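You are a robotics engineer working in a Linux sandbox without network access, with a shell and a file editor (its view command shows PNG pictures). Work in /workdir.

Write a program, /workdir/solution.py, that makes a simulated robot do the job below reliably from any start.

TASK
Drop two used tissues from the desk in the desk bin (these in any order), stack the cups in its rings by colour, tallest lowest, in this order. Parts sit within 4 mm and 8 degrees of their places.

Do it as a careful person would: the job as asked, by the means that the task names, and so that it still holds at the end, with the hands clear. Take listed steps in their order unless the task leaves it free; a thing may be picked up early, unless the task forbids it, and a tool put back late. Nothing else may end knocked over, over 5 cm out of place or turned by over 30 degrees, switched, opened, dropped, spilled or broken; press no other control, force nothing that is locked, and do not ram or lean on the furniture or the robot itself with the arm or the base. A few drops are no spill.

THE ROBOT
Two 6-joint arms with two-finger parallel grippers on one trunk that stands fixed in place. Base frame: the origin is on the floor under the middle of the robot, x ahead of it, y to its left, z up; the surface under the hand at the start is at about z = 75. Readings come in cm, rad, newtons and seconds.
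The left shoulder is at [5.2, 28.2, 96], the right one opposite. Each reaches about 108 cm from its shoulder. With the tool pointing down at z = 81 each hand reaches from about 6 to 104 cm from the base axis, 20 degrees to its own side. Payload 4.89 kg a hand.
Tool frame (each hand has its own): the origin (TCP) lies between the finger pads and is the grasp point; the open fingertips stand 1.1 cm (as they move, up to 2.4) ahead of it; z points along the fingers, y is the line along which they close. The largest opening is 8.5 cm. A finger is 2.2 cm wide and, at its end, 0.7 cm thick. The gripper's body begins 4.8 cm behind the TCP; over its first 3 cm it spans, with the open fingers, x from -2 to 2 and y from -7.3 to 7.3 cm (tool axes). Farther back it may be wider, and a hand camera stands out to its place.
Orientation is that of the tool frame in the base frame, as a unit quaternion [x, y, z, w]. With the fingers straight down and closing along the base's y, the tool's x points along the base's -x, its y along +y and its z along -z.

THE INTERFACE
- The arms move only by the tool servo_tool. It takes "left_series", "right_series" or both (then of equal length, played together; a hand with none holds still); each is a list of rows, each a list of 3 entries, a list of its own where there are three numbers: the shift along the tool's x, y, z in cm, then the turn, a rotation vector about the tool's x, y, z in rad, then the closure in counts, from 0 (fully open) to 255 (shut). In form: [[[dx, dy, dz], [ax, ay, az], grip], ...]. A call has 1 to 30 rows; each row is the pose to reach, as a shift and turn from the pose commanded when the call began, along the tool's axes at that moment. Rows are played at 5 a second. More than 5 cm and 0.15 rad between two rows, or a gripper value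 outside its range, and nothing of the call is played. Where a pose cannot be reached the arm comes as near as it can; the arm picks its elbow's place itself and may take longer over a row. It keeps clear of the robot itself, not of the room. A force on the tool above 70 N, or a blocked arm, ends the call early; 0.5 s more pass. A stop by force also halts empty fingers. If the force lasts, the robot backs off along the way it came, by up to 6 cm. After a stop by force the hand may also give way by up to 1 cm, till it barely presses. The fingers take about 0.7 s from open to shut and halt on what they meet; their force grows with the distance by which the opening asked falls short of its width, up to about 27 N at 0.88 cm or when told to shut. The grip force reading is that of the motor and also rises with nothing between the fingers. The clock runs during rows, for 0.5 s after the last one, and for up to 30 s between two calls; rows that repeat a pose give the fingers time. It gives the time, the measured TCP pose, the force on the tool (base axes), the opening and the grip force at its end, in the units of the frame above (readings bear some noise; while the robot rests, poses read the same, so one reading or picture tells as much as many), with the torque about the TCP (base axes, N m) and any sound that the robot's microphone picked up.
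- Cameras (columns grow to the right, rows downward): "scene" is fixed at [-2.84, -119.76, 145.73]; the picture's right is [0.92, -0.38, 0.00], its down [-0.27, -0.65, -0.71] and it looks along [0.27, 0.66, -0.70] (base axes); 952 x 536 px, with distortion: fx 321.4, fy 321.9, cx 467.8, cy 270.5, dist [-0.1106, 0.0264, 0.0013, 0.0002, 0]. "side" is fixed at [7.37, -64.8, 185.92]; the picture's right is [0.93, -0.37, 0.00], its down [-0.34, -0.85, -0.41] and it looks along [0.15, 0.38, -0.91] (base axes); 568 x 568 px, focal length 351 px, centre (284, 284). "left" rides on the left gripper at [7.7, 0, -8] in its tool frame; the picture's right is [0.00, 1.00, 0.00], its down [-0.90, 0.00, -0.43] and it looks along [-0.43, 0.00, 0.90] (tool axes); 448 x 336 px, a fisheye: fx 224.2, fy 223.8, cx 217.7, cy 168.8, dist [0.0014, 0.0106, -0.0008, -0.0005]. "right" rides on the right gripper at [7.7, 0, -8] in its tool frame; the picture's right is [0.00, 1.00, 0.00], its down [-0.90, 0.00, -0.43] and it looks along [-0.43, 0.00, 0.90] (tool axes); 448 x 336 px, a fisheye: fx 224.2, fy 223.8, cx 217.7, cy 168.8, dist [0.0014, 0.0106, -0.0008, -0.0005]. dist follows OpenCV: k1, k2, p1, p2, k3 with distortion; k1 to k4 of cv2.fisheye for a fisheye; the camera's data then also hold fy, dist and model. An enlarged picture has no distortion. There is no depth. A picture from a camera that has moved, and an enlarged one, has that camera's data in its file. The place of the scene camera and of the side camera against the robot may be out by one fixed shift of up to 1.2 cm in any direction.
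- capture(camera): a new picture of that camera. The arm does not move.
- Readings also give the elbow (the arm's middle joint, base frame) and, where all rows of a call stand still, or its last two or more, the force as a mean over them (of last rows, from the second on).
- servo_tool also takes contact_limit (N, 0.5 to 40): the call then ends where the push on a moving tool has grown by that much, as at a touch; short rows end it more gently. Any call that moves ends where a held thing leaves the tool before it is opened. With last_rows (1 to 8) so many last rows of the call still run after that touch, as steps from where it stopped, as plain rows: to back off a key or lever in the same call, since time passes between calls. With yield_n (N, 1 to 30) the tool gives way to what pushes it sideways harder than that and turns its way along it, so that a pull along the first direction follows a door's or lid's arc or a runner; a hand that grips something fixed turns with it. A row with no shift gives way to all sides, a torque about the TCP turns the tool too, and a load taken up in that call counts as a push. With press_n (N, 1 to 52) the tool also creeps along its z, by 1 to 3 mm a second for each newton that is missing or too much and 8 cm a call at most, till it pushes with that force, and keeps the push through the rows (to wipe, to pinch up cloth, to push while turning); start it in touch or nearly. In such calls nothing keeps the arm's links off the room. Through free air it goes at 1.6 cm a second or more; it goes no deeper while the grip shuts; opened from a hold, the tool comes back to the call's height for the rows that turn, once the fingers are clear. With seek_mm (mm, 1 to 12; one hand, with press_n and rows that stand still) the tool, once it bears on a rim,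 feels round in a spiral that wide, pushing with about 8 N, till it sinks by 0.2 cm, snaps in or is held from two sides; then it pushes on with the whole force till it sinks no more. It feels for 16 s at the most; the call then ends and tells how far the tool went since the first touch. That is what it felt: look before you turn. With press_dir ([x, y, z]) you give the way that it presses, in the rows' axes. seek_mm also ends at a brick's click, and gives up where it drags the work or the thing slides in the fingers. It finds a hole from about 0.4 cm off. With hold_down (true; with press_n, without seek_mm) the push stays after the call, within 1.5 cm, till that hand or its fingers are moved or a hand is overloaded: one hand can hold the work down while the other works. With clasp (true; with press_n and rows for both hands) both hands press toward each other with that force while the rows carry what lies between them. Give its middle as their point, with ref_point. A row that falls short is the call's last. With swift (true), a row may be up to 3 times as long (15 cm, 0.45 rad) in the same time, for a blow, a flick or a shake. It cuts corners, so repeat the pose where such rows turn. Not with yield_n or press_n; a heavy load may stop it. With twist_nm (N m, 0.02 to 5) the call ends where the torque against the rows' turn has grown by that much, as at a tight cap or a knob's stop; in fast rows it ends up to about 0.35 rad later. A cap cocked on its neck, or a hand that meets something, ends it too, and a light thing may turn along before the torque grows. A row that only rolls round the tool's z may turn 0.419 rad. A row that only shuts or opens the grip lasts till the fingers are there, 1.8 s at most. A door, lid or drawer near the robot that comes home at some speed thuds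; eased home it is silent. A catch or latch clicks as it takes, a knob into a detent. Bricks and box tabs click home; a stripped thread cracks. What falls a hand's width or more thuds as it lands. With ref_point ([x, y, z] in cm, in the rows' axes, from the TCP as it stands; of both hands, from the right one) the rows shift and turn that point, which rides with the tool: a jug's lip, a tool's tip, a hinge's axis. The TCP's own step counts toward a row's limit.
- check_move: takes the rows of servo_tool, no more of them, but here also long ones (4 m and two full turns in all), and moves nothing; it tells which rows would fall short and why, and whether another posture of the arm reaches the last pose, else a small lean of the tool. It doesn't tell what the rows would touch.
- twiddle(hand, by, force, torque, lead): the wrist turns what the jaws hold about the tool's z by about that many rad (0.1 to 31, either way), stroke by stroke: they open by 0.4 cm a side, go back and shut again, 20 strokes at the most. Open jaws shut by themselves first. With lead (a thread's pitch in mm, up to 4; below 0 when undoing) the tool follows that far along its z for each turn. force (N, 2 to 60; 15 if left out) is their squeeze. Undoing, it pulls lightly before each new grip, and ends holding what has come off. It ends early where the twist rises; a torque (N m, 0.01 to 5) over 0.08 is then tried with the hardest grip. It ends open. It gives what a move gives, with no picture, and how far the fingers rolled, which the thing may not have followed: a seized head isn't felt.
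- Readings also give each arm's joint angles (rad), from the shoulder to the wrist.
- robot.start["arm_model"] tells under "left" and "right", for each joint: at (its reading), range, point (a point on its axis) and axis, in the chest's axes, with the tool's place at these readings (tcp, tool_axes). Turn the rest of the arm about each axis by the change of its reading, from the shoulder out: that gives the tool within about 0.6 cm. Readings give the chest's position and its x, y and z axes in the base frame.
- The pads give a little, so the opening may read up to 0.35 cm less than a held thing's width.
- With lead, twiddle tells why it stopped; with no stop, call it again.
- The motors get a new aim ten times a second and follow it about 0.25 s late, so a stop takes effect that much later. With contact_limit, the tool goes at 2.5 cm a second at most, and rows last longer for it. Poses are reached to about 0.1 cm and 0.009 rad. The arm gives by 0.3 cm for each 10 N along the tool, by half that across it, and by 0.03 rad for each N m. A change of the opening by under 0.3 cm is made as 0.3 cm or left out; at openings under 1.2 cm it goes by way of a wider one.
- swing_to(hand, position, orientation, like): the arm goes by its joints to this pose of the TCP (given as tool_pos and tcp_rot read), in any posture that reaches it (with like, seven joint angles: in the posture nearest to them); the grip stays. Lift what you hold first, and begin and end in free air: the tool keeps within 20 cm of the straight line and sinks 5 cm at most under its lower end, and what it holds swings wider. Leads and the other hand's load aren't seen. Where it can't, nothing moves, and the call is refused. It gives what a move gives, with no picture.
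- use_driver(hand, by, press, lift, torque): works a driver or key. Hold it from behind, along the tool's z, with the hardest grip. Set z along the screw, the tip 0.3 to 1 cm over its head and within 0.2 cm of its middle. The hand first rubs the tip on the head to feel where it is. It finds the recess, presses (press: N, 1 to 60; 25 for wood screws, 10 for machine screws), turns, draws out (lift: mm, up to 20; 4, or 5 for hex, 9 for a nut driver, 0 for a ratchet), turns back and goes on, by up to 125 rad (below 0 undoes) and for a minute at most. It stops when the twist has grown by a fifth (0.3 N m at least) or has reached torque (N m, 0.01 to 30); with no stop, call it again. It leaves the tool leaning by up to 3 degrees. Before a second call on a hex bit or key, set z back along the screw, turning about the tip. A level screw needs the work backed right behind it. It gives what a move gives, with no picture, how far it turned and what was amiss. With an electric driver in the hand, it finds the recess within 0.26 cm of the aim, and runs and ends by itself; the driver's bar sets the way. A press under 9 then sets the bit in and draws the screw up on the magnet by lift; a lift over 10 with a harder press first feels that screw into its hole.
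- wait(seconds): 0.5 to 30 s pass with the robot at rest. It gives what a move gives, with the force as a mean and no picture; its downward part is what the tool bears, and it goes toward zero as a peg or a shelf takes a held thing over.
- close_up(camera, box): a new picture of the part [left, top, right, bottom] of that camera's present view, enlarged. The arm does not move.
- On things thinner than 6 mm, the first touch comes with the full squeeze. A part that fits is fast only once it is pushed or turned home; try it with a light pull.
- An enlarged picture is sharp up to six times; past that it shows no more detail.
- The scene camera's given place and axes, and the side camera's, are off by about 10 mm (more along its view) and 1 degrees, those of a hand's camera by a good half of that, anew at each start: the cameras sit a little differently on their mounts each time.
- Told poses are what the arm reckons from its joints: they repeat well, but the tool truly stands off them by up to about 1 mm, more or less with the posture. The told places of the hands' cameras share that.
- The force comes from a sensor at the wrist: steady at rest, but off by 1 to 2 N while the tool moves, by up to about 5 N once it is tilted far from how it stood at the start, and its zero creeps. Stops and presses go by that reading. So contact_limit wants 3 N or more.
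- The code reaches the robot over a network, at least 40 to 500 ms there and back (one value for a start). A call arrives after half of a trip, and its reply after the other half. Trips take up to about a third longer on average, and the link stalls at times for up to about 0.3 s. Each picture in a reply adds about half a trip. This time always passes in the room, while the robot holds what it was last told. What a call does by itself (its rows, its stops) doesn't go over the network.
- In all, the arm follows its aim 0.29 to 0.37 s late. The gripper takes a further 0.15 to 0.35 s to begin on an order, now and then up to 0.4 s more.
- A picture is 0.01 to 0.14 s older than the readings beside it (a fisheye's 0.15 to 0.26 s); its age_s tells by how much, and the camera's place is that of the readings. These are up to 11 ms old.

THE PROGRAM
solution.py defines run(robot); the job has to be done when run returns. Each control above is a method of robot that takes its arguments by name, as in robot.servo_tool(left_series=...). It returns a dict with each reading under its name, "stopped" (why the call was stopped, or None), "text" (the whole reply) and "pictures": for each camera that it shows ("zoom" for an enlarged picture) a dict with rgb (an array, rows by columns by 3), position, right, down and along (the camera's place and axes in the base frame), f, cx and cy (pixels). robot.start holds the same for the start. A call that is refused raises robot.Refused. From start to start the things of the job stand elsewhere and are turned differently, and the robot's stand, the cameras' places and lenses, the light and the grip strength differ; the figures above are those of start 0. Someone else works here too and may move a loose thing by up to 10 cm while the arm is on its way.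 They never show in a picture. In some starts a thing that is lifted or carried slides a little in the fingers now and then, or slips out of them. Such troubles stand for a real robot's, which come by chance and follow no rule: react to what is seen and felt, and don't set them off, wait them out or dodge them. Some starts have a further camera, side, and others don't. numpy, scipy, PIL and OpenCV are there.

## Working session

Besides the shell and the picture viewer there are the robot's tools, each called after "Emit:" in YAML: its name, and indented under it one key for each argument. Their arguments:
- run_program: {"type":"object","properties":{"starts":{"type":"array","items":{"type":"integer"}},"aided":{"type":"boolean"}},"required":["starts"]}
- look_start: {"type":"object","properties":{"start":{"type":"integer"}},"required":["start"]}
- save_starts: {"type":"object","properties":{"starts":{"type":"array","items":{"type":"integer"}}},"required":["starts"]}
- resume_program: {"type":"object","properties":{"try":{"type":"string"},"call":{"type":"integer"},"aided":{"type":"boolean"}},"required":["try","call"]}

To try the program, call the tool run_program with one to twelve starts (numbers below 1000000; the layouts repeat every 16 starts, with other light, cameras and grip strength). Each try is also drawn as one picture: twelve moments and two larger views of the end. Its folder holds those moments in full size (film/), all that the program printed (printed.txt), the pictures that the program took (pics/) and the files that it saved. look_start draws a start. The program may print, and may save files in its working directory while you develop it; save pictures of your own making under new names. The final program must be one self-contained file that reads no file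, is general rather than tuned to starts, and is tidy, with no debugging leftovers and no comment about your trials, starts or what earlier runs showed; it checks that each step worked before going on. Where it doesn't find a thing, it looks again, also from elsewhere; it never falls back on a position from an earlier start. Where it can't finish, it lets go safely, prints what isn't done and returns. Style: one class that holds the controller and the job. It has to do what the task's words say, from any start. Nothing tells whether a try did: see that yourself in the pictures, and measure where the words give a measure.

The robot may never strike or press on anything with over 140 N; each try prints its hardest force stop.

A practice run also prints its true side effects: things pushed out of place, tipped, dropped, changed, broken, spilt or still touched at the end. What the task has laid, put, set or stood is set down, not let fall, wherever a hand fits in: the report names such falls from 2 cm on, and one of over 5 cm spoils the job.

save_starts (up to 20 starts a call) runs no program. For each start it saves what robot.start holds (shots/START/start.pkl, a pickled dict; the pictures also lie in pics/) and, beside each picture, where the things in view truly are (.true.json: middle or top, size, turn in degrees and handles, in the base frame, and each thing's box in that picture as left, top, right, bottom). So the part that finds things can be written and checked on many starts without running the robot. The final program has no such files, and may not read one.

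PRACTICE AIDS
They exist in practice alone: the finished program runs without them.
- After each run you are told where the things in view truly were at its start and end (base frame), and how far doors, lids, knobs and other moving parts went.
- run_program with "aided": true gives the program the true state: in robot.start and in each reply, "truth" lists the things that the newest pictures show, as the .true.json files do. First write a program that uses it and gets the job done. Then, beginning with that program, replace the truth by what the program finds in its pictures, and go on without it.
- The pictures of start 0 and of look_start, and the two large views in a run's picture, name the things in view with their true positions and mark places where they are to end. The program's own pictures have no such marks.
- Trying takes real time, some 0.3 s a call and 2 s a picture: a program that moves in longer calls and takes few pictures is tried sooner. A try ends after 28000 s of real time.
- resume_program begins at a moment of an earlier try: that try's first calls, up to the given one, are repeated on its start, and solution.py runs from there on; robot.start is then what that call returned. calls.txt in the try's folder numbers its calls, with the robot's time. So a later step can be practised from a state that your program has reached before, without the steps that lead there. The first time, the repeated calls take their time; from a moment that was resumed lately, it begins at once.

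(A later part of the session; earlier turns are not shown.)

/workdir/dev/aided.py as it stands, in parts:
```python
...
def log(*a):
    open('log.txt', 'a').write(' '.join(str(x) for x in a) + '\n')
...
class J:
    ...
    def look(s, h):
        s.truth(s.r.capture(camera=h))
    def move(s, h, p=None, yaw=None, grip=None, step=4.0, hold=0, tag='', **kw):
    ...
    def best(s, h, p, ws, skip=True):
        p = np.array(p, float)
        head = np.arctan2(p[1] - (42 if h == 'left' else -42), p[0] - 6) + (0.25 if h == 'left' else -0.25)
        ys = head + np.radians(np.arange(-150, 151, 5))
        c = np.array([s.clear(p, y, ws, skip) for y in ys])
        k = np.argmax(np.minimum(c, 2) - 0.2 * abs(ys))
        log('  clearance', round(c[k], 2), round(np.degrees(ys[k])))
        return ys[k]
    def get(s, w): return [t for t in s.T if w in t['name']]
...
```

```bash
cd /workdir; sed '/^def run(robot)/d' dev/aided.py > solution.py; cat >> solution.py <<'E'
def run(robot):
    s = J(robot); h = 'right'
    s.move('right', [38, -25, 116]); s.look('right')
    s.move('left', [60, 45, 120])
    cups = sorted(s.get('cup'), key=lambda t: -t['size'][2])
    for rnd in range(3):
      for k, t in enumerate(cups):
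        w = k < 2
        s.look(h)
        if t['tilt'] > 20: log('TIPPED', k); continue
        top = t['foot_top_z'][1]; H = t['size'][2]; up = -0.5 if w else 0.0
        for _ in range(3):
            xy = t['centre'][:2]
            yaw = s.best(h, [*xy, top + up], [8.5, 6.5] if w else [7.5, 5.3])
            s.move(h, [*xy, 100], yaw, grip=0 if w else 30)
            s.move(h, [*xy, top + 4], hold=3); s.look(h)
            if np.linalg.norm(np.subtract(xy, t['centre'][:2])) < .2: break
            s.move(h, [*xy, 100])
        s.move(h, [*xy, top + up], step=1)
        seq = ([22, 34, 44], [26, 38], [28, 39, 50])[rnd] if w else ([62, 72, 83], [66, 77], [66, 77, 88])[rnd]
        out = []
        for g in seq:
            rep = s.move(h, grip=g, hold=1); out.append(f"{s.st[h + '_opening']}/{s.st[h + '_finger_force']}" + ('!' if rep['stopped'] else ''))
        def note(rep):
            s.look(h); off = np.array(s.st[h + '_tool_pos']) - t['centre'] - [0, 0, H / 2]
            out.append(f"| {s.st[h + '_finger_force']} {off.round(1)} {t['tilt']}" + (f"!z{s.st[h + '_tool_pos'][2]}" if rep['stopped'] else ''))
            return np.linalg.norm(off) < 4
        ok = note(s.move(h, [*xy, 101], step=2))
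        ok = ok and note(s.move(h, [45, 5, 101], yaw + 1, step=3))
        ok = ok and note(s.move(h, [*xy, 101], yaw, step=3))
        log('RES', rnd, k, *out)
        if ok:
            off = np.array(s.st[h + '_tool_pos']) - t['centre'] - [0, 0, H / 2]
            s.move(h, [*xy, top + off[2] + 0.1], step=2)
        s.move(h, grip=0 if w else 30, hold=3); s.move(h, [*s.st[h + '_tool_pos'][:2], 104])
E
```

```text
(no output)
```

Emit:
run_program:
  starts: [18,19,23]
  aided: true

```text
start 18: the program ran to its end; ended at 391 s after 253 calls; force stops 0; side effects: none; picture: runs/008_start18/film.png
truly, at the start (base frame, cm): used tissue middle [42.9, 26.3, 76.1], its own corners [[34.7, 34.1, 75.0], [38.8, 24.2, 77.0], [49.5, 19.6, 78.5], [47.5, 29.7, 78.3]], 69% lying open; desk bin middle [50.8, -1.2, 79.6], turned -32.0 degrees; used tissue middle [44.0, 44.4, 76.1], its own corners [[38.3, 48.0, 79.3], [37.9, 37.5, 75.2], [51.3, 38.8, 78.4], [51.3, 52.1, 75.0]], 75% lying open; tall used paper cup middle [50.8, -23.1, 80.8], turned -95.0 degrees; short used paper cup middle [40.1, -31.8, 79.8], turned 120.0 degrees; used coffee cup middle [41.0, -22.0, 78.0], turned -90.0 degrees; used coffee cup middle [53.4, -34.8, 78.0], turned -101.0 degrees; used coffee cup middle [49.5, -46.0, 78.0], turned -95.0 degrees; bottle cap middle [80.5, -33.7, 94.0], turned -90.0 degrees; drinking bottle middle [80.5, -33.5, 84.5], turned -90.0 degrees; charging plug middle [61.5, -41.9, 75.4], turned 90.0 degrees; large notebook middle [67.4, 22.2, 75.2], turned -118.0 degrees; large notebook cover middle [68.7, 22.3, 75.5], turned to -0.0 degrees (shut 0.0, open 175.0); click pad middle [76.8, 2.4, 76.6], slid to -0.0 (shut 0.0, open 0.1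)
truly, at the end (base frame, cm): used tissue middle [42.9, 26.3, 76.1], its own corners [[34.7, 34.1, 75.0], [38.8, 24.2, 77.0], [49.5, 19.6, 78.5], [47.5, 29.7, 78.3]], 69% lying open; desk bin middle [50.8, -1.2, 79.6], turned -32.0 degrees; used tissue middle [44.0, 44.4, 76.1], its own corners [[38.3, 48.0, 79.3], [37.9, 37.5, 75.2], [51.3, 38.8, 78.4], [51.3, 52.1, 75.0]], 75% lying open; tall used paper cup middle [51.2, -23.2, 80.8], turned -95.0 degrees; short used paper cup middle [40.1, -32.1, 79.8], turned 122.0 degrees; used coffee cup middle [41.0, -21.9, 78.0], turned -86.0 degrees; used coffee cup middle [53.4, -35.1, 78.0], turned -100.0 degrees; used coffee cup middle [49.5, -46.3, 78.0], turned -97.0 degrees; sticky note middle [70.0, -63.9, 106.0], turned -180.0 degrees; charging plug middle [61.5, -41.9, 75.4], turned 90.0 degrees; bottle cap middle [80.5, -33.7, 94.0], turned -90.0 degrees; sponge middle [67.0, -73.0, 86.6]; laptop charger middle [80.0, -61.8, 86.0], turned -180.0 degrees; drinking bottle middle [80.5, -33.5, 84.5], turned -90.0 degrees; charging cable middle [77.7, -52.8, 75.9]; wipes lid middle [82.2, 47.0, 82.5], turned to 170.0 degrees (shut 0.0, open 150.0)
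truly, parts that move: large notebook cover turns from 0 (shut) to 175 (open) degrees: -0 at the start, -0 to -0 on the way, -0 at the end; click pad slides from 0 (shut) to 1 (open) mm: -0 at the start, -0 to -0 on the way, -0 at the end; wipes lid turns from 0 (shut) to 150 (open) degrees: 170 at the start, 170 to 170 on the way, 170 at the end; second shift key slides from 0 (shut) to 1 (open) mm: -0 at the start, -0 to -0 on the way, -0 at the end; slash key slides from 0 (shut) to 1 (open) mm: -0 at the start, -0 to -0 on the way, -0 at the end; enter key slides from 0 (shut) to 1 (open) mm: -0 at the start, -0 to -0 on the way, -0 at the end; full stop key slides from 0 (shut) to 1 (open) mm: -0 at the start, -0 to -0 on the way, -0 at the end; forward arrow key slides from 0 (shut) to 1 (open) mm: -0 at the start, -0 to -0 on the way, -0 at the end

start 19: the program ran to its end; ended at 346 s after 229 calls; force stops 0; side effects: none; picture: runs/008_start19/film.png
truly, at the start (base frame, cm): used tissue middle [32.7, 31.7, 76.1], its own corners [[24.5, 39.5, 75.0], [28.7, 29.7, 76.5], [39.0, 24.8, 78.5], [37.4, 34.9, 78.4]], 69% lying open; desk bin middle [40.0, 7.9, 79.9], turned 88.0 degrees; used tissue middle [34.0, 49.4, 76.1], its own corners [[28.3, 53.0, 79.3], [28.0, 42.5, 75.2], [41.3, 43.8, 78.4], [41.3, 57.1, 75.0]], 75% lying open; tall used paper cup middle [41.4, -16.4, 80.8], turned 55.0 degrees; short used paper cup middle [28.6, -28.5, 79.8], turned -74.0 degrees; used coffee cup middle [30.6, -17.6, 78.0], turned -96.0 degrees; used coffee cup middle [45.5, -27.1, 78.0], turned -76.0 degrees; used coffee cup middle [37.0, -40.8, 78.0], turned -93.0 degrees; bottle cap middle [70.5, -28.7, 94.0], turned -90.0 degrees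; drinking bottle middle [70.5, -28.5, 84.5], turned -90.0 degrees; forward arrow key middle [72.1, -7.0, 76.6], slid to -0.0 (shut 0.0, open 0.1); down arrow key middle [72.1, -5.1, 76.6], slid to -0.0 (shut 0.0, open 0.1); end key middle [73.9, -7.1, 76.6], slid to -0.0 (shut 0.0, open 0.1); up arrow key middle [72.1, -3.3, 76.6], slid to -0.0 (shut 0.0, open 0.1); second shift key middle [73.9, -4.0, 76.6], slid to -0.0 (shut 0.0, open 0.1); page down key middle [75.7, -7.1, 76.6], slid to -0.0 (shut 0.0, open 0.1)
truly, at the end (base frame, cm): used tissue middle [32.7, 31.7, 76.1], its own corners [[24.5, 39.5, 75.0], [28.7, 29.7, 76.5], [38.8, 24.9, 78.5], [37.4, 34.9, 78.4]], 69% lying open; desk bin middle [40.0, 7.9, 79.9], turned 88.0 degrees; used tissue middle [34.0, 49.4, 76.1], its own corners [[28.3, 53.0, 79.3], [28.0, 42.5, 75.2], [41.3, 43.8, 78.4], [41.3, 57.1, 75.0]], 75% lying open; tall used paper cup middle [39.0, -24.7, 78.1], turned 146.0 degrees; short used paper cup middle [27.0, -36.1, 79.8], turned -78.0 degrees; used coffee cup middle [30.7, -17.9, 78.0], turned -101.0 degrees; used coffee cup middle [45.3, -27.0, 78.0], turned -70.0 degrees; used coffee cup middle [36.9, -40.9, 78.0], turned -95.0 degrees; sticky note middle [60.0, -59.0, 106.0], turned 180.0 degrees; charging plug middle [51.5, -36.9, 75.4], turned 90.0 degrees; bottle cap middle [70.5, -28.7, 94.0], turned -90.0 degrees; sponge middle [57.0, -68.0, 86.6]; sticky note middle [72.0, -59.0, 108.0], turned 180.0 degrees; wipes lid middle [72.2, 52.0, 82.5], turned to 170.0 degrees (shut 0.0, open 150.0); laptop charger middle [70.0, -56.8, 86.0], turned 180.0 degrees; drinking bottle middle [70.5, -28.5, 84.5], turned -90.0 degrees
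truly, parts that move: forward arrow key slides from 0 (shut) to 1 (open) mm: -0 at the start, -0 to -0 on the way, -0 at the end; down arrow key slides from 0 (shut) to 1 (open) mm: -0 at the start, -0 to -0 on the way, -0 at the end; end key slides from 0 (shut) to 1 (open) mm: -0 at the start, -0 to -0 on the way, -0 at the end; up arrow key slides from 0 (shut) to 1 (open) mm: -0 at the start, -0 to -0 on the way, -0 at the end; second shift key slides from 0 (shut) to 1 (open) mm: -0 at the start, -0 to -0 on the way, -0 at the end; page down key slides from 0 (shut) to 1 (open) mm: -0 at the start, -0 to -0 on the way, -0 at the end; wipes lid turns from 0 (shut) to 150 (open) degrees: 170 at the start, 170 to 170 on the way, 170 at the end; large notebook cover turns from 0 (shut) to 175 (open) degrees: 2 at the start, 2 to 2 on the way, 2 at the end

start 23: the program ran to its end; ended at 398 s after 251 calls; force stops 0; side effects: none; picture: runs/008_start23/film.png
truly, at the start (base frame, cm): used tissue middle [37.4, 32.5, 76.1], its own corners [[29.2, 40.3, 75.0], [33.3, 30.7, 76.4], [42.7, 26.1, 78.4], [41.7, 35.1, 77.8]], 67% lying open; desk bin middle [43.9, 13.6, 79.9], turned 176.0 degrees; used tissue middle [39.0, 49.4, 76.1], its own corners [[33.3, 53.0, 79.3], [33.0, 42.5, 75.2], [46.3, 43.8, 78.4], [46.3, 57.1, 75.0]], 75% lying open; tall used paper cup middle [53.1, -15.5, 80.8], turned -54.0 degrees; short used paper cup middle [31.8, -28.1, 79.8], turned 7.0 degrees; used coffee cup middle [39.6, -14.5, 78.0], turned -84.0 degrees; used coffee cup middle [47.9, -27.8, 78.0], turned -109.0 degrees; used coffee cup middle [44.6, -40.2, 78.0], turned -122.0 degrees; bottle cap middle [75.5, -28.7, 94.0], turned -90.0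 degrees; wipes lid middle [77.2, 52.0, 82.5], turned to 170.0 degrees (shut 0.0, open 150.0); drinking bottle middle [75.5, -28.5, 84.5], turned -90.0 degrees; wet wipe middle [77.8, 46.1, 80.4], its own corners [[71.5, 41.7, 80.3], [70.8, 48.7, 80.7], [84.2, 50.1, 80.7], [84.9, 43.1, 80.3]], 36% lying open; wet wipes pack middle [77.8, 46.1, 78.5], turned -84.0 degrees; small notebook cover middle [76.3, 43.3, 75.4], turned to -0.0 degrees (shut 0.0, open 175.0); small notebook middle [76.3, 43.3, 75.2], turned 39.0 degrees; forward arrow key middle [77.1, -7.0, 76.6], slid to -0.0 (shut 0.0, open 0.1)
truly, at the end (base frame, cm): used tissue middle [37.4, 32.5, 76.1], its own corners [[29.2, 40.3, 75.0], [33.3, 30.7, 76.4], [42.7, 26.1, 78.4], [41.7, 35.1, 77.8]], 67% lying open; desk bin middle [43.9, 13.6, 79.9], turned 176.0 degrees; used tissue middle [39.0, 49.4, 76.1], its own corners [[33.3, 53.0, 79.3], [33.0, 42.5, 75.2], [46.3, 43.8, 78.4], [46.3, 57.1, 75.0]], 75% lying open; tall used paper cup middle [53.2, -14.4, 80.8], turned -56.0 degrees; short used paper cup middle [31.4, -23.6, 79.8], turned 10.0 degrees; used coffee cup middle [39.2, -19.5, 77.6], turned -23.0 degrees; used coffee cup middle [48.3, -27.5, 78.0], turned -102.0 degrees; used coffee cup middle [44.5, -40.4, 78.0], turned -123.0 degrees; sticky note middle [65.0, -59.0, 106.0], turned 180.0 degrees; charging plug middle [56.5, -36.9, 75.4], turned 90.0 degrees; bottle cap middle [75.5, -28.7, 94.0], turned -90.0 degrees; sponge middle [62.0, -68.0, 86.6]; laptop charger middle [75.0, -56.8, 86.0], turned 180.0 degrees; drinking bottle middle [75.5, -28.5, 84.5], turned -90.0 degrees; charging cable middle [72.7, -47.8, 75.9]; wipes lid middle [77.2, 52.0, 82.5], turned to 170.0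 degrees (shut 0.0, open 150.0)
truly, parts that move: wipes lid turns from 0 (shut) to 150 (open) degrees: 170 at the start, 170 to 170 on the way, 170 at the end; small notebook cover turns from 0 (shut) to 175 (open) degrees: -0 at the start, -0 to -0 on the way, -0 at the end; forward arrow key slides from 0 (shut) to 1 (open) mm: -0 at the start, -0 to -0 on the way, -0 at the end; large notebook cover turns from 0 (shut) to 175 (open) degrees: 1.1 at the start, 1.1 to 1.1 on the way, 1.1 at the end; earbud case lid turns from 0 (shut) to 105 (open) degrees: -0 at the start, -0 to -0 on the way, -0 at the end; down arrow key slides from 0 (shut) to 1 (open) mm: -0 at the start, -0 to -0 on the way, -0 at the end; up arrow key slides from 0 (shut) to 1 (open) mm: -0 at the start, -0 to -0 on the way, -0 at the end; back arrow key slides from 0 (shut) to 1 (open) mm: -0 at the start, -0 to -0 on the way, -0 at the end
```

```bash
cd /workdir; for R in runs/008*; do echo $R; grep -E "RES|TEXT|TIPPED" $R/log.txt | sed 's/  */ /g' | cut -c1-170; done
```

```text
runs/008_start18
RES 0 0 7.8/0.1 7.39/0.1 7.03/0.5 | 0.6 [-0. -0.1 -0.5] 1 | 0.7 [-0. -0. -0.5] 0 | 0.5 [-0. -0. -0.5] 0
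RES 0 1 7.85/0.1 7.44/0.0 7.03/0.6 | 0.1 [ 0. 0.1 -0.5] 1 | 0.5 [-0.1 0. -0.4] 1 | 0.7 [-0.1 0. -0.4] 1
RES 0 2 6.43/0.0 6.12/0.0 5.76/0.1 | 0.7 [-0.1 0. -0. ] 0 | 0.8 [-0. -0. -0.1] 0 | 0.9 [-0.1 0. -0.1] 1
RES 0 3 6.43/0.0 6.17/0.1 5.76/0.5 | 0.8 [0. 0. 0.1] 0!z100.66 | 0.8 [0. 0.1 0. ] 0 | 0.7 [0.1 0. 0.1] 0
RES 0 4 6.48/0.0 6.17/0.1 5.81/1.4! | 1.1 [ 0. 0.1 -0.1] 0 | 0.7 [-0.1 0.1 -0. ] 0 | 0.5 [ 0.1 0.1 -0.1] 0
RES 1 0 7.63/0.0 7.25/1.0 | 0.8 [-0. 0. -0.6] 0 | 0.7 [-0.1 0. -0.5] 0 | 0.6 [-0. -0. -0.5] 0
RES 1 1 7.63/0.0 7.25/0.9 | 0.7 [-0. 0.1 -0.6] 1 | 1.1 [-0.1 0.1 -0.5] 0 | 0.7 [ 0. 0. -0.5] 0
RES 1 2 6.31/0.1 5.95/0.4 | 0.4 [-0. 0.1 -0. ] 0 | 0.8 [-0.1 0. -0. ] 0 | 0.2 [-0. -0. -0.] 1
RES 1 3 6.36/0.1 5.95/0.0 | 0.4 [-0. 0.1 0.5] 0 | 0.2 [-0.1 -0. 0.7] 0 | 0.1 [-0. -0. 0.6] 0
RES 1 4 6.36/0.1 5.95/0.3 | 0.4 [-0. 0.1 -0.1] 0 | 0.4 [-0.1 0. 0. ] 1 | 0.4 [0. 0. 0.] 0
RES 2 0 7.63/0.1 7.25/0.6 6.72/1.8 | 1.3 [-0. -0. -0.5] 0 | 1.0 [-0. 0. -0.5] 0 | 1.2 [ 0. 0. -0.5] 1
RES 2 1 7.63/0.0 7.25/0.3 6.89/1.5! | 0.8 [ 0. 0. -0.6] 0 | 0.7 [-0.1 0. -0.6] 1 | 0.8 [-0.1 0. -0.5] 0
RES 2 2 6.31/0.1 5.95/0.4 5.52/1.6 | 1.2 [-0.1 0. 0. ] 0 | 2.2 [-0. -0. 0.] 0 | 1.7 [ 0. -0. 0.] 0
RES 2 3 6.29/0.1 6.0/0.1 5.64/1.3 | 1.3 [0.1 0. 0.1] 0 | 1.4 [-0. 0.1 0.1] 0 | 1.1 [0. 0. 0.1] 1
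RES 2 4 6.31/0.1 5.93/0.5 5.52/2.2 | 1.5 [-0. 0. 0.] 1 | 1.2 [ 0. -0. 0.1] 0 | 1.5 [-0. -0.1 0.1] 0
runs/008_start19
RES 0 0 7.8/0.1 7.39/0.0 7.05/0.1 | 0.6 [ 0. 0. -0.6] 0 | 0.7 [-0. 0.1 -0.5] 0 | 1.1 [ 0.1 -0.4 0. ] 3
 TEXT ["right hand out of reach, approached as far as the arm can: row 2 (row 2: the arm would meet the robot's body; short by 1.0 cm and 0.0 rad)"]
RES 0 1 7.83/0.1 7.45/0.1 7.05/0.0 | 0.0 [-0. 0.1 16.4] 0
RES 0 2 6.44/0.0 6.12/0.1 5.77/0.7 | 0.1 [-0. -0.1 0. ] 0 | 0.2 [ 0.1 0. -0. ] 0 | 0.8 [ 0. -0. 0.] 1
RES 0 3 6.44/0.1 6.15/0.0 5.68/2.5 | 1.9 [0. 0. 1.8] 0 | 1.9 [ 0. -0.1 1.8] 0!z100.98 | 1.0 [0.1 0. 1.8] 0
RES 0 4 6.41/0.0 6.12/0.0 5.77/1.4 | 1.0 [ 0.1 0. -0.1] 1 | 0.5 [0.1 0. 0. ] 1 | 0.9 [0. 0.1 0.1] 1
RES 1 0 7.63/0.1 7.25/0.1 | 0.2 [-0.2 0.1 14.4] 0
 TEXT ["right hand out of reach, approached as far as the arm can: row 2 (row 2: the arm would meet the robot's body; short by 1.2 cm and 0.0 rad)"]
RES 1 1 7.63/0.1 7.25/0.0 | 0.1 [ 0. 0.1 16.4] 0
RES 1 2 6.32/0.0 5.97/0.5 | 1.0 [ 0.1 -0. 0. ] 1 | 0.4 [-0. 0. 0.1] 1 | 0.5 [ 0. -0.1 0.1] 0
RES 1 3 6.35/0.0 5.97/0.1 | 0.1 [ 0. -0.1 0.8] 0 | 0.0 [0. 0.1 0.8] 0 | 0.4 [ 0. -0. 0.8] 0
RES 1 4 6.35/0.1 6.0/1.2 | 0.8 [-0.1 -0. 0. ] 0 | 0.5 [-0.1 -0.1 0. ] 1 | 0.4 [-0.1 -0.1 -0. ] 1
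RES 2 0 7.63/0.0 7.25/0.1 6.32/11.4 | 1.0 [ 0.1 0. -0.2] 0!z87.52 | 0.1 [ 6. 29.7 17.1] 85
 TEXT ["right hand out of reach, approached as far as the arm can: row 2 (row 2: the arm would meet the robot's body; short by 1.0 cm and 0.0 rad)"]
RES 2 1 7.63/0.2 7.25/0.1 6.84/0.1 | 0.1 [-0.1 0. 16.4] 0
RES 2 2 6.32/0.0 5.97/0.7 5.45/2.3 | 1.3 [0.1 0. 0. ] 1 | 1.9 [ 0. -0. 0.1] 0 | 2.0 [0. 0. 0.1] 0
RES 2 3 6.32/0.0 5.97/0.7 5.68/1.6! | 1.5 [ 0.1 -0. 0. ] 0 | 0.8 [ 0.1 -0. 0. ] 0 | 1.1 [ 0.1 -0.1 0. ] 1
RES 2 4 6.35/0.1 6.0/0.8 5.97/1.1! | 0.1 [0. 0. 6.9] 0!z87.89
runs/008_start23
RES 0 0 7.83/0.1 7.45/0.1 7.07/1.2 | 0.9 [-0.1 -0. -0.5] 0 | 1.0 [-0. -0.1 -0.5] 0 | 0.3 [-0. -0. -0.5] 0
RES 0 1 7.83/0.1 7.45/0.1 7.07/0.7 | 0.1 [-0. 0. -0.4] 0 | 0.5 [-0. 0. -0.5] 1 | 0.6 [ 0. 0.2 -0.1] 3
RES 0 2 6.45/0.1 6.13/0.1 5.81/0.7 | 1.0 [0. 0.1 0. ] 1 | 0.3 [ 0. -0. 0.1] 0 | 0.6 [ 0. -0. 0.] 1
RES 0 3 6.48/0.0 6.16/0.0 5.83/0.9 | 0.8 [ 0. -0. 0.1] 1 | 0.5 [0. 0. 0.1] 1 | 0.9 [-0. -0. 0.2] 0
RES 0 4 6.51/0.1 6.13/0.1 5.81/0.9! | 1.3 [0. 0. 0.] 0 | 0.4 [-0. 0. -0.1] 0 | 0.3 [ 0.1 0. -0. ] 0
RES 1 0 7.64/0.1 7.24/0.1 | 0.0 [ 0. 0. 14.4] 0
RES 1 1 7.64/0.1 7.24/0.6 | 0.0 [ 0. -0. -0.6] 0 | 0.2 [-0. -0. -0.6] 0 | 0.7 [-0. 0. -0.5] 0
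RES 1 2 6.32/0.1 5.97/0.8 | 0.5 [0. 0. 0.] 0 | 0.4 [-0. 0. 0.] 0 | 0.3 [-0. -0.1 0. ] 0
RES 1 3 6.37/0.1 5.97/0.2 | 0.2 [-0.1 0. 0. ] 1 | 0.1 [ 0.1 -0. -0. ] 0 | 0.1 [-0. -0. -0.] 0
RES 1 4 6.37/0.0 5.99/0.7 | 0.3 [ 0. 0. -0.1] 1 | 0.3 [ 0. 0.1 -0. ] 0 | 0.4 [ 0. -0. -0.1] 0
RES 2 0 7.59/0.1 7.21/0.1 6.91/1.0 | 1.7 [ 0. -0. -0.6] 0 | 1.0 [ 0. 0. -0.5] 0 | 1.5 [ 0. 0. -0.5] 0
RES 2 1 7.59/0.2 7.24/0.3 6.91/1.5 | 0.8 [-0.1 -0.1 -0.5] 1 | 0.4 [ 0.1 -0. -0.5] 0 | 1.0 [-0. -0.1 -0.5] 1
 TEXT ['heard: thud']
RES 2 2 6.32/0.1 5.97/1.0 5.64/1.1 | 0.6 [0. 0. 0.] 0 | 0.8 [-0. 0.1 0. ] 0 | 0.0 [ 0.6 4.8 20.3] 83!z100.9
RES 2 3 6.37/0.1 5.97/0.0 5.64/1.4 | 1.4 [-0.2 0. -0. ] 1 | 1.7 [-0. -0.1 0. ] 0 | 1.2 [-0.1 -0.2 0.1] 3
RES 2 4 6.32/0.2 5.97/0.3 5.67/1.8 | 1.4 [ 0.1 -0. 0. ] 0 | 1.7 [ 0.1 -0. 0. ] 0 | 1.0 [ 0.1 0. -0. ] 0
```

```bash
cd /workdir; ls; ls dev; cat dev/vis.py; cat dev/aided.py
```

```text
dev
pics
runs
shots
solution.py
start0
v
__pycache__
aided.py
base.py
mont.py
summ.py
t1.py
t2.py
t3.py
t4.py
vis.py
import numpy as np, cv2, pickle, glob, json
from scipy.spatial.transform import Rotation as Rot
from scipy.optimize import least_squares
from scipy.ndimage import map_coordinates, gaussian_filter1d

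def frame(pic, m=None):
    A = np.stack([pic['right'], pic['down'], pic['along']], 1).astype(float)
    u, _, vt = np.linalg.svd(A); A = u @ vt
    o = np.array(pic['position'], float)
    if m is not None:
        o = o + A @ m[:3]; A = A @ Rot.from_rotvec(m[3:]).as_matrix()
    return o, A

def project(pic, P, m=None):
    o, A = frame(pic, m)
    c = (np.asarray(P, float) - o) @ A
    if pic.get('model') == 'fisheye':
        r = np.hypot(c[..., 0], c[..., 1]) + 1e-9
        t = np.arctan2(r, c[..., 2]); k = pic['dist']; t2 = t * t
        s = t * (1 + t2 * (k[0] + t2 * (k[1] + t2 * (k[2] + t2 * k[3])))) / r
    else:
        s = 1 / np.maximum(c[..., 2], 1e-3)
    return np.stack([pic['cx'] + pic['f'] * c[..., 0] * s, pic['cy'] + pic.get('fy', pic['f']) * c[..., 1] * s], -1)

def rays(pic, uv):
    uv = np.asarray(uv, float)
    x = (uv[..., 0] - pic['cx']) / pic['f']; y = (uv[..., 1] - pic['cy']) / pic.get('fy', pic['f'])
    if pic.get('model') == 'fisheye':
        d = np.hypot(x, y) + 1e-9; t = d.copy(); k = pic['dist']
        for _ in range(6):
            t2 = t * t; t = d / (1 + t2 * (k[0] + t2 * (k[1] + t2 * (k[2] + t2 * k[3]))))
        return np.stack([x / d * np.sin(t), y / d * np.sin(t), np.cos(t)], -1)
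    v = np.stack([x, y, np.ones_like(x)], -1)
    return v / np.linalg.norm(v, axis=-1, keepdims=True)

def on_plane(pic, uv, z, m=None):
    o, A = frame(pic, m); d = rays(pic, uv) @ A.T
    return o + d * ((z - o[2]) / d[..., 2:3])

def ortho(pic, z, c, half, res, m=None, yaw=0):
    g = np.arange(-half, half + 1e-6, res)
    X, Y = np.meshgrid(g, g, indexing='ij')
    P = np.stack([c[0] + X*np.cos(yaw)-Y*np.sin(yaw), c[1] + X*np.sin(yaw)+Y*np.cos(yaw), np.full_like(X, z)], -1)
    uv = project(pic, P, m).astype(np.float32)
    return cv2.remap(pic['rgb'], uv[..., 0], uv[..., 1], cv2.INTER_CUBIC)

def load(run, tag, cam='right'):
    return pickle.load(open(glob.glob(f'{run}/snap*_{cam}_{tag}.pkl')[0], 'rb'))

def polar(pic, img, c, rho, n, m):
    t = np.arange(n) * 2 * np.pi / n
    e = np.stack([np.cos(t), np.sin(t), 0 * t], 1)
    P = np.asarray(c)[None, None] + e[:, None] * rho[None, :, None]
    uv = project(pic, P, m).astype(np.float32)
    v = cv2.remap(img, uv[..., 0], uv[..., 1], cv2.INTER_CUBIC, borderValue=np.nan)
    return e, v

def ridge_points(pic, c, r, m, w=0.5, n=90):
    img = cv2.GaussianBlur(pic['rgb'].astype(np.float32)[..., 1:].mean(2), (0, 0), 0.6)
    step = 0.025; k = 12
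    rho = r + np.arange(-w - k * step, w + k * step + 1e-6, step)
    e, v = polar(pic, img, c, rho, n, m)
    ok = np.isfinite(v).all(1); v = np.nan_to_num(v)
    v = gaussian_filter1d(v, 2.0, axis=1)
    mid = v[:, k:-k]; a = v[:, :-2 * k]; b = v[:, 2 * k:]
    s = (mid - np.maximum(a, b)) / (mid + 10)
    i = s.argmax(1); ok &= s.max(1) > 0.04
    g = np.gradient(v, axis=1)
    out = []
    for j in np.nonzero(ok)[0]:
        q = i[j] + k
        lo = q - k + g[j, q - k:q + 1].argmax(); hi = q + g[j, q:q + k + 1].argmin()
        out.append((j, rho[lo], rho[hi]))
    out = np.array(out); j = out[:, 0].astype(int)
    return j, out[:, 1], out[:, 2], e

def peak(g, i):
    i = np.clip(i, 1, g.shape[1] - 2); j = np.arange(len(g))
    a, b, c = g[j, i - 1], g[j, i], g[j, i + 1]
    return i + np.clip(0.5 * (a - c) / np.minimum(a - 2 * b + c, -1e-9), -1, 1)

def ridge_points(pic, c, r, m, w=0.5, n=72):
    img = pic['rgb'].astype(np.float32)[..., 1:].mean(2)
    step = 0.04; k = 8
    rho = r + np.arange(-w - k * step, w + k * step + 1e-6, step)
    e, v = polar(pic, img, c, rho, n * 3, m)
    e = e[1::3]; v = v.reshape(n, 3, -1).mean(1)
    ok = np.isfinite(v).all(1); v = np.nan_to_num(v)
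    v = gaussian_filter1d(v, 1.0, axis=1)
    mid = v[:, k:-k]; a = v[:, :-2 * k]; b = v[:, 2 * k:]
    s = (mid - np.maximum(a, b)) / (mid + 10)
    q = s.argmax(1) + k; ok &= s.max(1) > 0.04
    g = np.gradient(v, axis=1); off = np.arange(len(rho))[None] - q[:, None]
    lo = peak(g, np.where((off <= 0) & (off >= -k), g, -1e9).argmax(1))
    hi = peak(-g, np.where((off >= 0) & (off <= k), -g, -1e9).argmax(1))
    j = np.nonzero(ok)[0]
    return j, rho[0] + step * lo[j], rho[0] + step * hi[j], e

def edge_points(pic, c, r, m, w, kind, n=72):
    rgb = pic['rgb'].astype(np.float32)
    img = rgb[..., 0]
    step = 0.04; k = 4
    rho = r + np.arange(-w - k * step, w + k * step + 1e-6, step)
    e, v = polar(pic, img, c, rho, n * 3, m)
    e = e[1::3]; v = v.reshape(n, 3, -1).mean(1)
    ok = np.isfinite(v).all(1); v = np.nan_to_num(v)
    g = -gaussian_filter1d(v, 1.0, axis=1, order=1)
    q = g[:, k:-k].argmax(1) + k
    o, A = frame(pic, m)
    ok &= ((o - (c + r * e)) * e).sum(1) < 0
    ok &= g.max(1) > 1.0
    j = np.nonzero(ok)[0]
    return j, rho[0] + step * peak(g, q)[j], e
import numpy as np, cv2, pickle
from scipy.spatial.transform import Rotation as Rot
def log(*a):
    open('log.txt', 'a').write(' '.join(str(x) for x in a) + '\n')
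def down(yaw): return (Rot.from_euler('z', yaw) * Rot.from_quat([0, 1, 0, 0])).as_matrix()
class J:
    def __init__(s, r):
        s.r = r; s.st = dict(r.start); s.grip = {'left': 0, 'right': 0}; s.yaw = {'left': 0., 'right': 0.}; s.T = []; s.truth(r.start)
    def truth(s, rep):
        new = [t for t in rep.get('truth', []) if any(w in t['name'] for w in ('cup', 'tissue', 'bin'))]
        free = list(s.T)
        pairs = sorted(((np.linalg.norm(np.subtract(t['centre'], o['centre'])), i, j) for i, t in enumerate(new) for j, o in enumerate(s.T) if o['name'] == t['name']))
        ui, uj = set(), set()
        for d, i, j in pairs:
            if i in ui or j in uj: continue
            ui.add(i); uj.add(j); o = s.T[j]
            if d > 0.5 or abs(o.get('tilt', 0) - new[i].get('tilt', 0)) > 2: log('      *', o['name'], o['centre'], '->', new[i]['centre'], 'tilt', new[i].get('tilt'), 't', s.st['t'])
            o.update(new[i])
        s.T += [t for i, t in enumerate(new) if i not in ui]
    def look(s, h):
        s.truth(s.r.capture(camera=h))
    def move(s, h, p=None, yaw=None, grip=None, step=4.0, hold=0, tag='', **kw):
        if grip is not None: s.grip[h] = grip
        while True:
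            p0 = np.array(s.st[h + '_tool_pos']); R0 = Rot.from_quat(s.st[h + '_tcp_rot']).as_matrix(); y0 = s.yaw[h]
            p = p0 if p is None else np.array(p, float); yaw = y0 if yaw is None else yaw
            n = int(max(1, np.ceil(np.linalg.norm(p - p0) / step), np.ceil(abs(yaw - y0) / 0.13)))
            m = min(n, 20)
            rows = [[list(R0.T @ (p - p0) * k / n), list(Rot.from_matrix(R0.T @ down(y0 + (yaw - y0) * k / n)).as_rotvec()), s.grip[h]] for k in range(1, m + 1)]
            if m == n: rows += [rows[-1]] * hold
            rep = s.r.servo_tool(**{h + '_series': rows}, **kw); s.st.update(rep)
            R = Rot.from_quat(s.st[h + '_tcp_rot']).as_matrix(); a = np.arctan2(-R[0, 1], R[1, 1]); ye = y0 + (yaw - y0) * m / n
            s.yaw[h] = a + 2 * np.pi * np.round((ye - a) / 2 / np.pi)
            if tag or rep['stopped']: log(tag, s.st['t'], s.st[h + '_tool_pos'], round(np.degrees(s.yaw[h])), 'F', s.st[h + '_wrist_force'], 'open', s.st[h + '_opening'], s.st[h + '_finger_force'], (rep['stopped'] or '')[:70], rep.get('sound', ''))
            extra = [l for l in rep['text'].split('\n') if not l.startswith(('t:', 'left_', 'right_', 'chest', 'left joints', 'right joints', 'stopped'))]
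            if extra: log('   TEXT', extra)
            if m == n or rep['stopped']: return rep
    def outline(s, w):
        tip = np.interp(w, [0, 3, 5.4, 7, 8.5], [2.4, 2.35, 2.05, 1.65, 1.1])
        q = [(1.1, w / 2, -tip), (1.1, w / 2 + 1.35, 0.5 - tip), (0, w / 2 + 3.15, 4.3 - tip), (1.4, w / 2 + 3.15, 4.3 - tip), (2, w / 2 + 1, 4.5 - tip), (1.4, 6.9, 7), (2, 2, 4.8), (2, 4.5, 6), (2.7, 2.7, 10)]
        P = [(a * x, b * y, z) for x, y, z in q for a in (1, -1) for b in (1, -1)]
        P += [(x, y, 8.3) for x in (-5.5, 6.5, 8.2, 9.9) for y in (-1.7, 0, 1.7)]
        return np.array(P) * [1, 1, -1]
    def clear(s, p, yaw, ws, skip):
        P = p + np.vstack([s.outline(w) for w in ws]) @ down(yaw).T
        b = s.get('bin')[0]; a = np.radians(b['yaw']); E = np.array([[np.cos(a), np.sin(a)], [-np.sin(a), np.cos(a)]])
        q = np.abs((P[:, :2] - b['centre'][:2]) @ E.T - [-4.4, 0]) - 10.1
        c = np.maximum(np.where(q.max(1) > 0, np.linalg.norm(np.maximum(q, 0), axis=1), q.max(1)), P[:, 2] - b['foot_top_z'][1]).min()
        obs = [(t['centre'][:2], t['size'][0] / 2 + .15, t['foot_top_z'][1]) for t in s.get('cup')]
        obs += [(b['centre'][:2] + 11 * E[0] + y * E[1], 3.5, 79) for y in (5, -5)]
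        for xy, r, top in obs:
            if skip and np.linalg.norm(np.subtract(xy, p[:2])) < 2: continue
            c = min(c, np.maximum(np.linalg.norm(P[:, :2] - xy, axis=1) - r, P[:, 2] - top).min())
        return c
    def best(s, h, p, ws, skip=True):
        p = np.array(p, float)
        head = np.arctan2(p[1] - (42 if h == 'left' else -42), p[0] - 6) + (0.25 if h == 'left' else -0.25)
        ys = head + np.radians(np.arange(-150, 151, 5))
        c = np.array([s.clear(p, y, ws, skip) for y in ys])
        k = np.argmax(np.minimum(c, 2) - 0.2 * abs(ys))
        log('  clearance', round(c[k], 2), round(np.degrees(ys[k])))
        return ys[k]
    def get(s, w): return [t for t in s.T if w in t['name']]
    def frame(s):
        b = s.get('bin')[0]; a = np.radians(b['yaw'])
        return np.array(b['centre'][:2]), np.array([[np.cos(a), np.sin(a)], [-np.sin(a), np.cos(a)]]), b['centre'][2] - 79.6
    def run(s):
        s.move('right', [38, -25, 116]); s.look('right')
        s.move('left', [38, 38, 116]); s.look('left')
        h = 'left'
        for t in sorted(s.get('tissue'), key=lambda t: t['centre'][1]):
            for k in range(3):
                xy = t['centre'][:2]; yaw = s.best(h, [*xy, 77.6], [8.5, 4], False)
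                s.move(h, [*xy, 98], yaw, grip=0)
                s.move(h, [*xy, 87]); s.look(h)
                if np.linalg.norm(np.subtract(xy, t['centre'][:2])) > 1: log('MOVED'); s.move(h, [*xy, 98]); continue
                s.move(h, [*xy, 77.6], step=.5, contact_limit=4, tag='down')
                s.move(h, grip=255, hold=4, tag='shut')
                s.move(h, [*xy, 96], step=2, tag='up'); s.look(h)
                if s.st[h + '_opening'] < 0.05: log('LOST'); continue
                c, E, dz = s.frame(); mid = c - 4.4 * E[0]
                s.move(h, [*mid, 96], step=3, tag='over'); s.look(h)
                if s.st[h + '_opening'] < 0.05: log('LOST'); continue
                c, E, dz = s.frame(); mid = c - 4.4 * E[0]
                s.move(h, [*mid, 96], step=3)
                s.move(h, [*mid, 84], step=1, contact_limit=4, tag='in')
                s.move(h, grip=60, hold=4); s.move(h, [*mid, 104]); s.look(h)
                break
        s.move(h, [30, 52, 112], 0)
        h = 'right'
        for k, t in enumerate(sorted(s.get('cup'), key=lambda t: -t['size'][2])):
            w = k < 2
            for j in range(3):
                if t['tilt'] > 20: log('TIPPED'); break
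                xy = t['centre'][:2]; top = t['foot_top_z'][1]; H = t['size'][2]; up = -0.5 if w else 0.2
                yaw = s.best(h, [*xy, top + up], [8.5, 6.5] if w else [7.5, 5.3])
                s.move(h, [*xy, 100], yaw, grip=0 if w else 30)
                s.move(h, [*xy, top + 4]); s.look(h)
                if np.linalg.norm(np.subtract(xy, t['centre'][:2])) > .3: log('MOVED'); s.move(h, [*xy, 100]); continue
                s.move(h, [*xy, top + up], step=.5, contact_limit=4)
                s.move(h, grip=60 if w else 100, hold=4, tag=f'grip{k}')
                s.move(h, [*xy, 100], step=2, tag='up'); s.look(h)
                if s.st[h + '_finger_force'] < .8: log('LOST'); continue
                c, E, dz = s.frame(); g = c + 11 * E[0] + (5 if w else -5) * E[1]
                rim = [87.3, 90.6, 81.8, 84.2, 86.5][k] + dz
                yaw = s.best(h, [*g, rim + up], [8.2, 6.5] if w else [6.8, 5.3])
                s.move(h, [*g, 100], yaw, step=3, tag='over'); s.look(h)
                if s.st[h + '_finger_force'] < .8: log('LOST'); continue
                c, E, dz = s.frame(); g = c + 11 * E[0] + (5 if w else -5) * E[1]
                off = np.array(s.st[h + '_tool_pos']) - t['centre'] - [0, 0, H / 2]; log('  off', off.round(2), t['tilt'])
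                s.move(h, [*(g + off[:2]), 100], step=3)
                s.move(h, [*(g + off[:2]), rim + off[2] - 0.3], step=.5, contact_limit=3, tag='put')
                s.move(h, grip=10 if w else 50, hold=4); s.move(h, [*g, 101]); s.look(h)
                break
def run(robot): J(robot).run()
```

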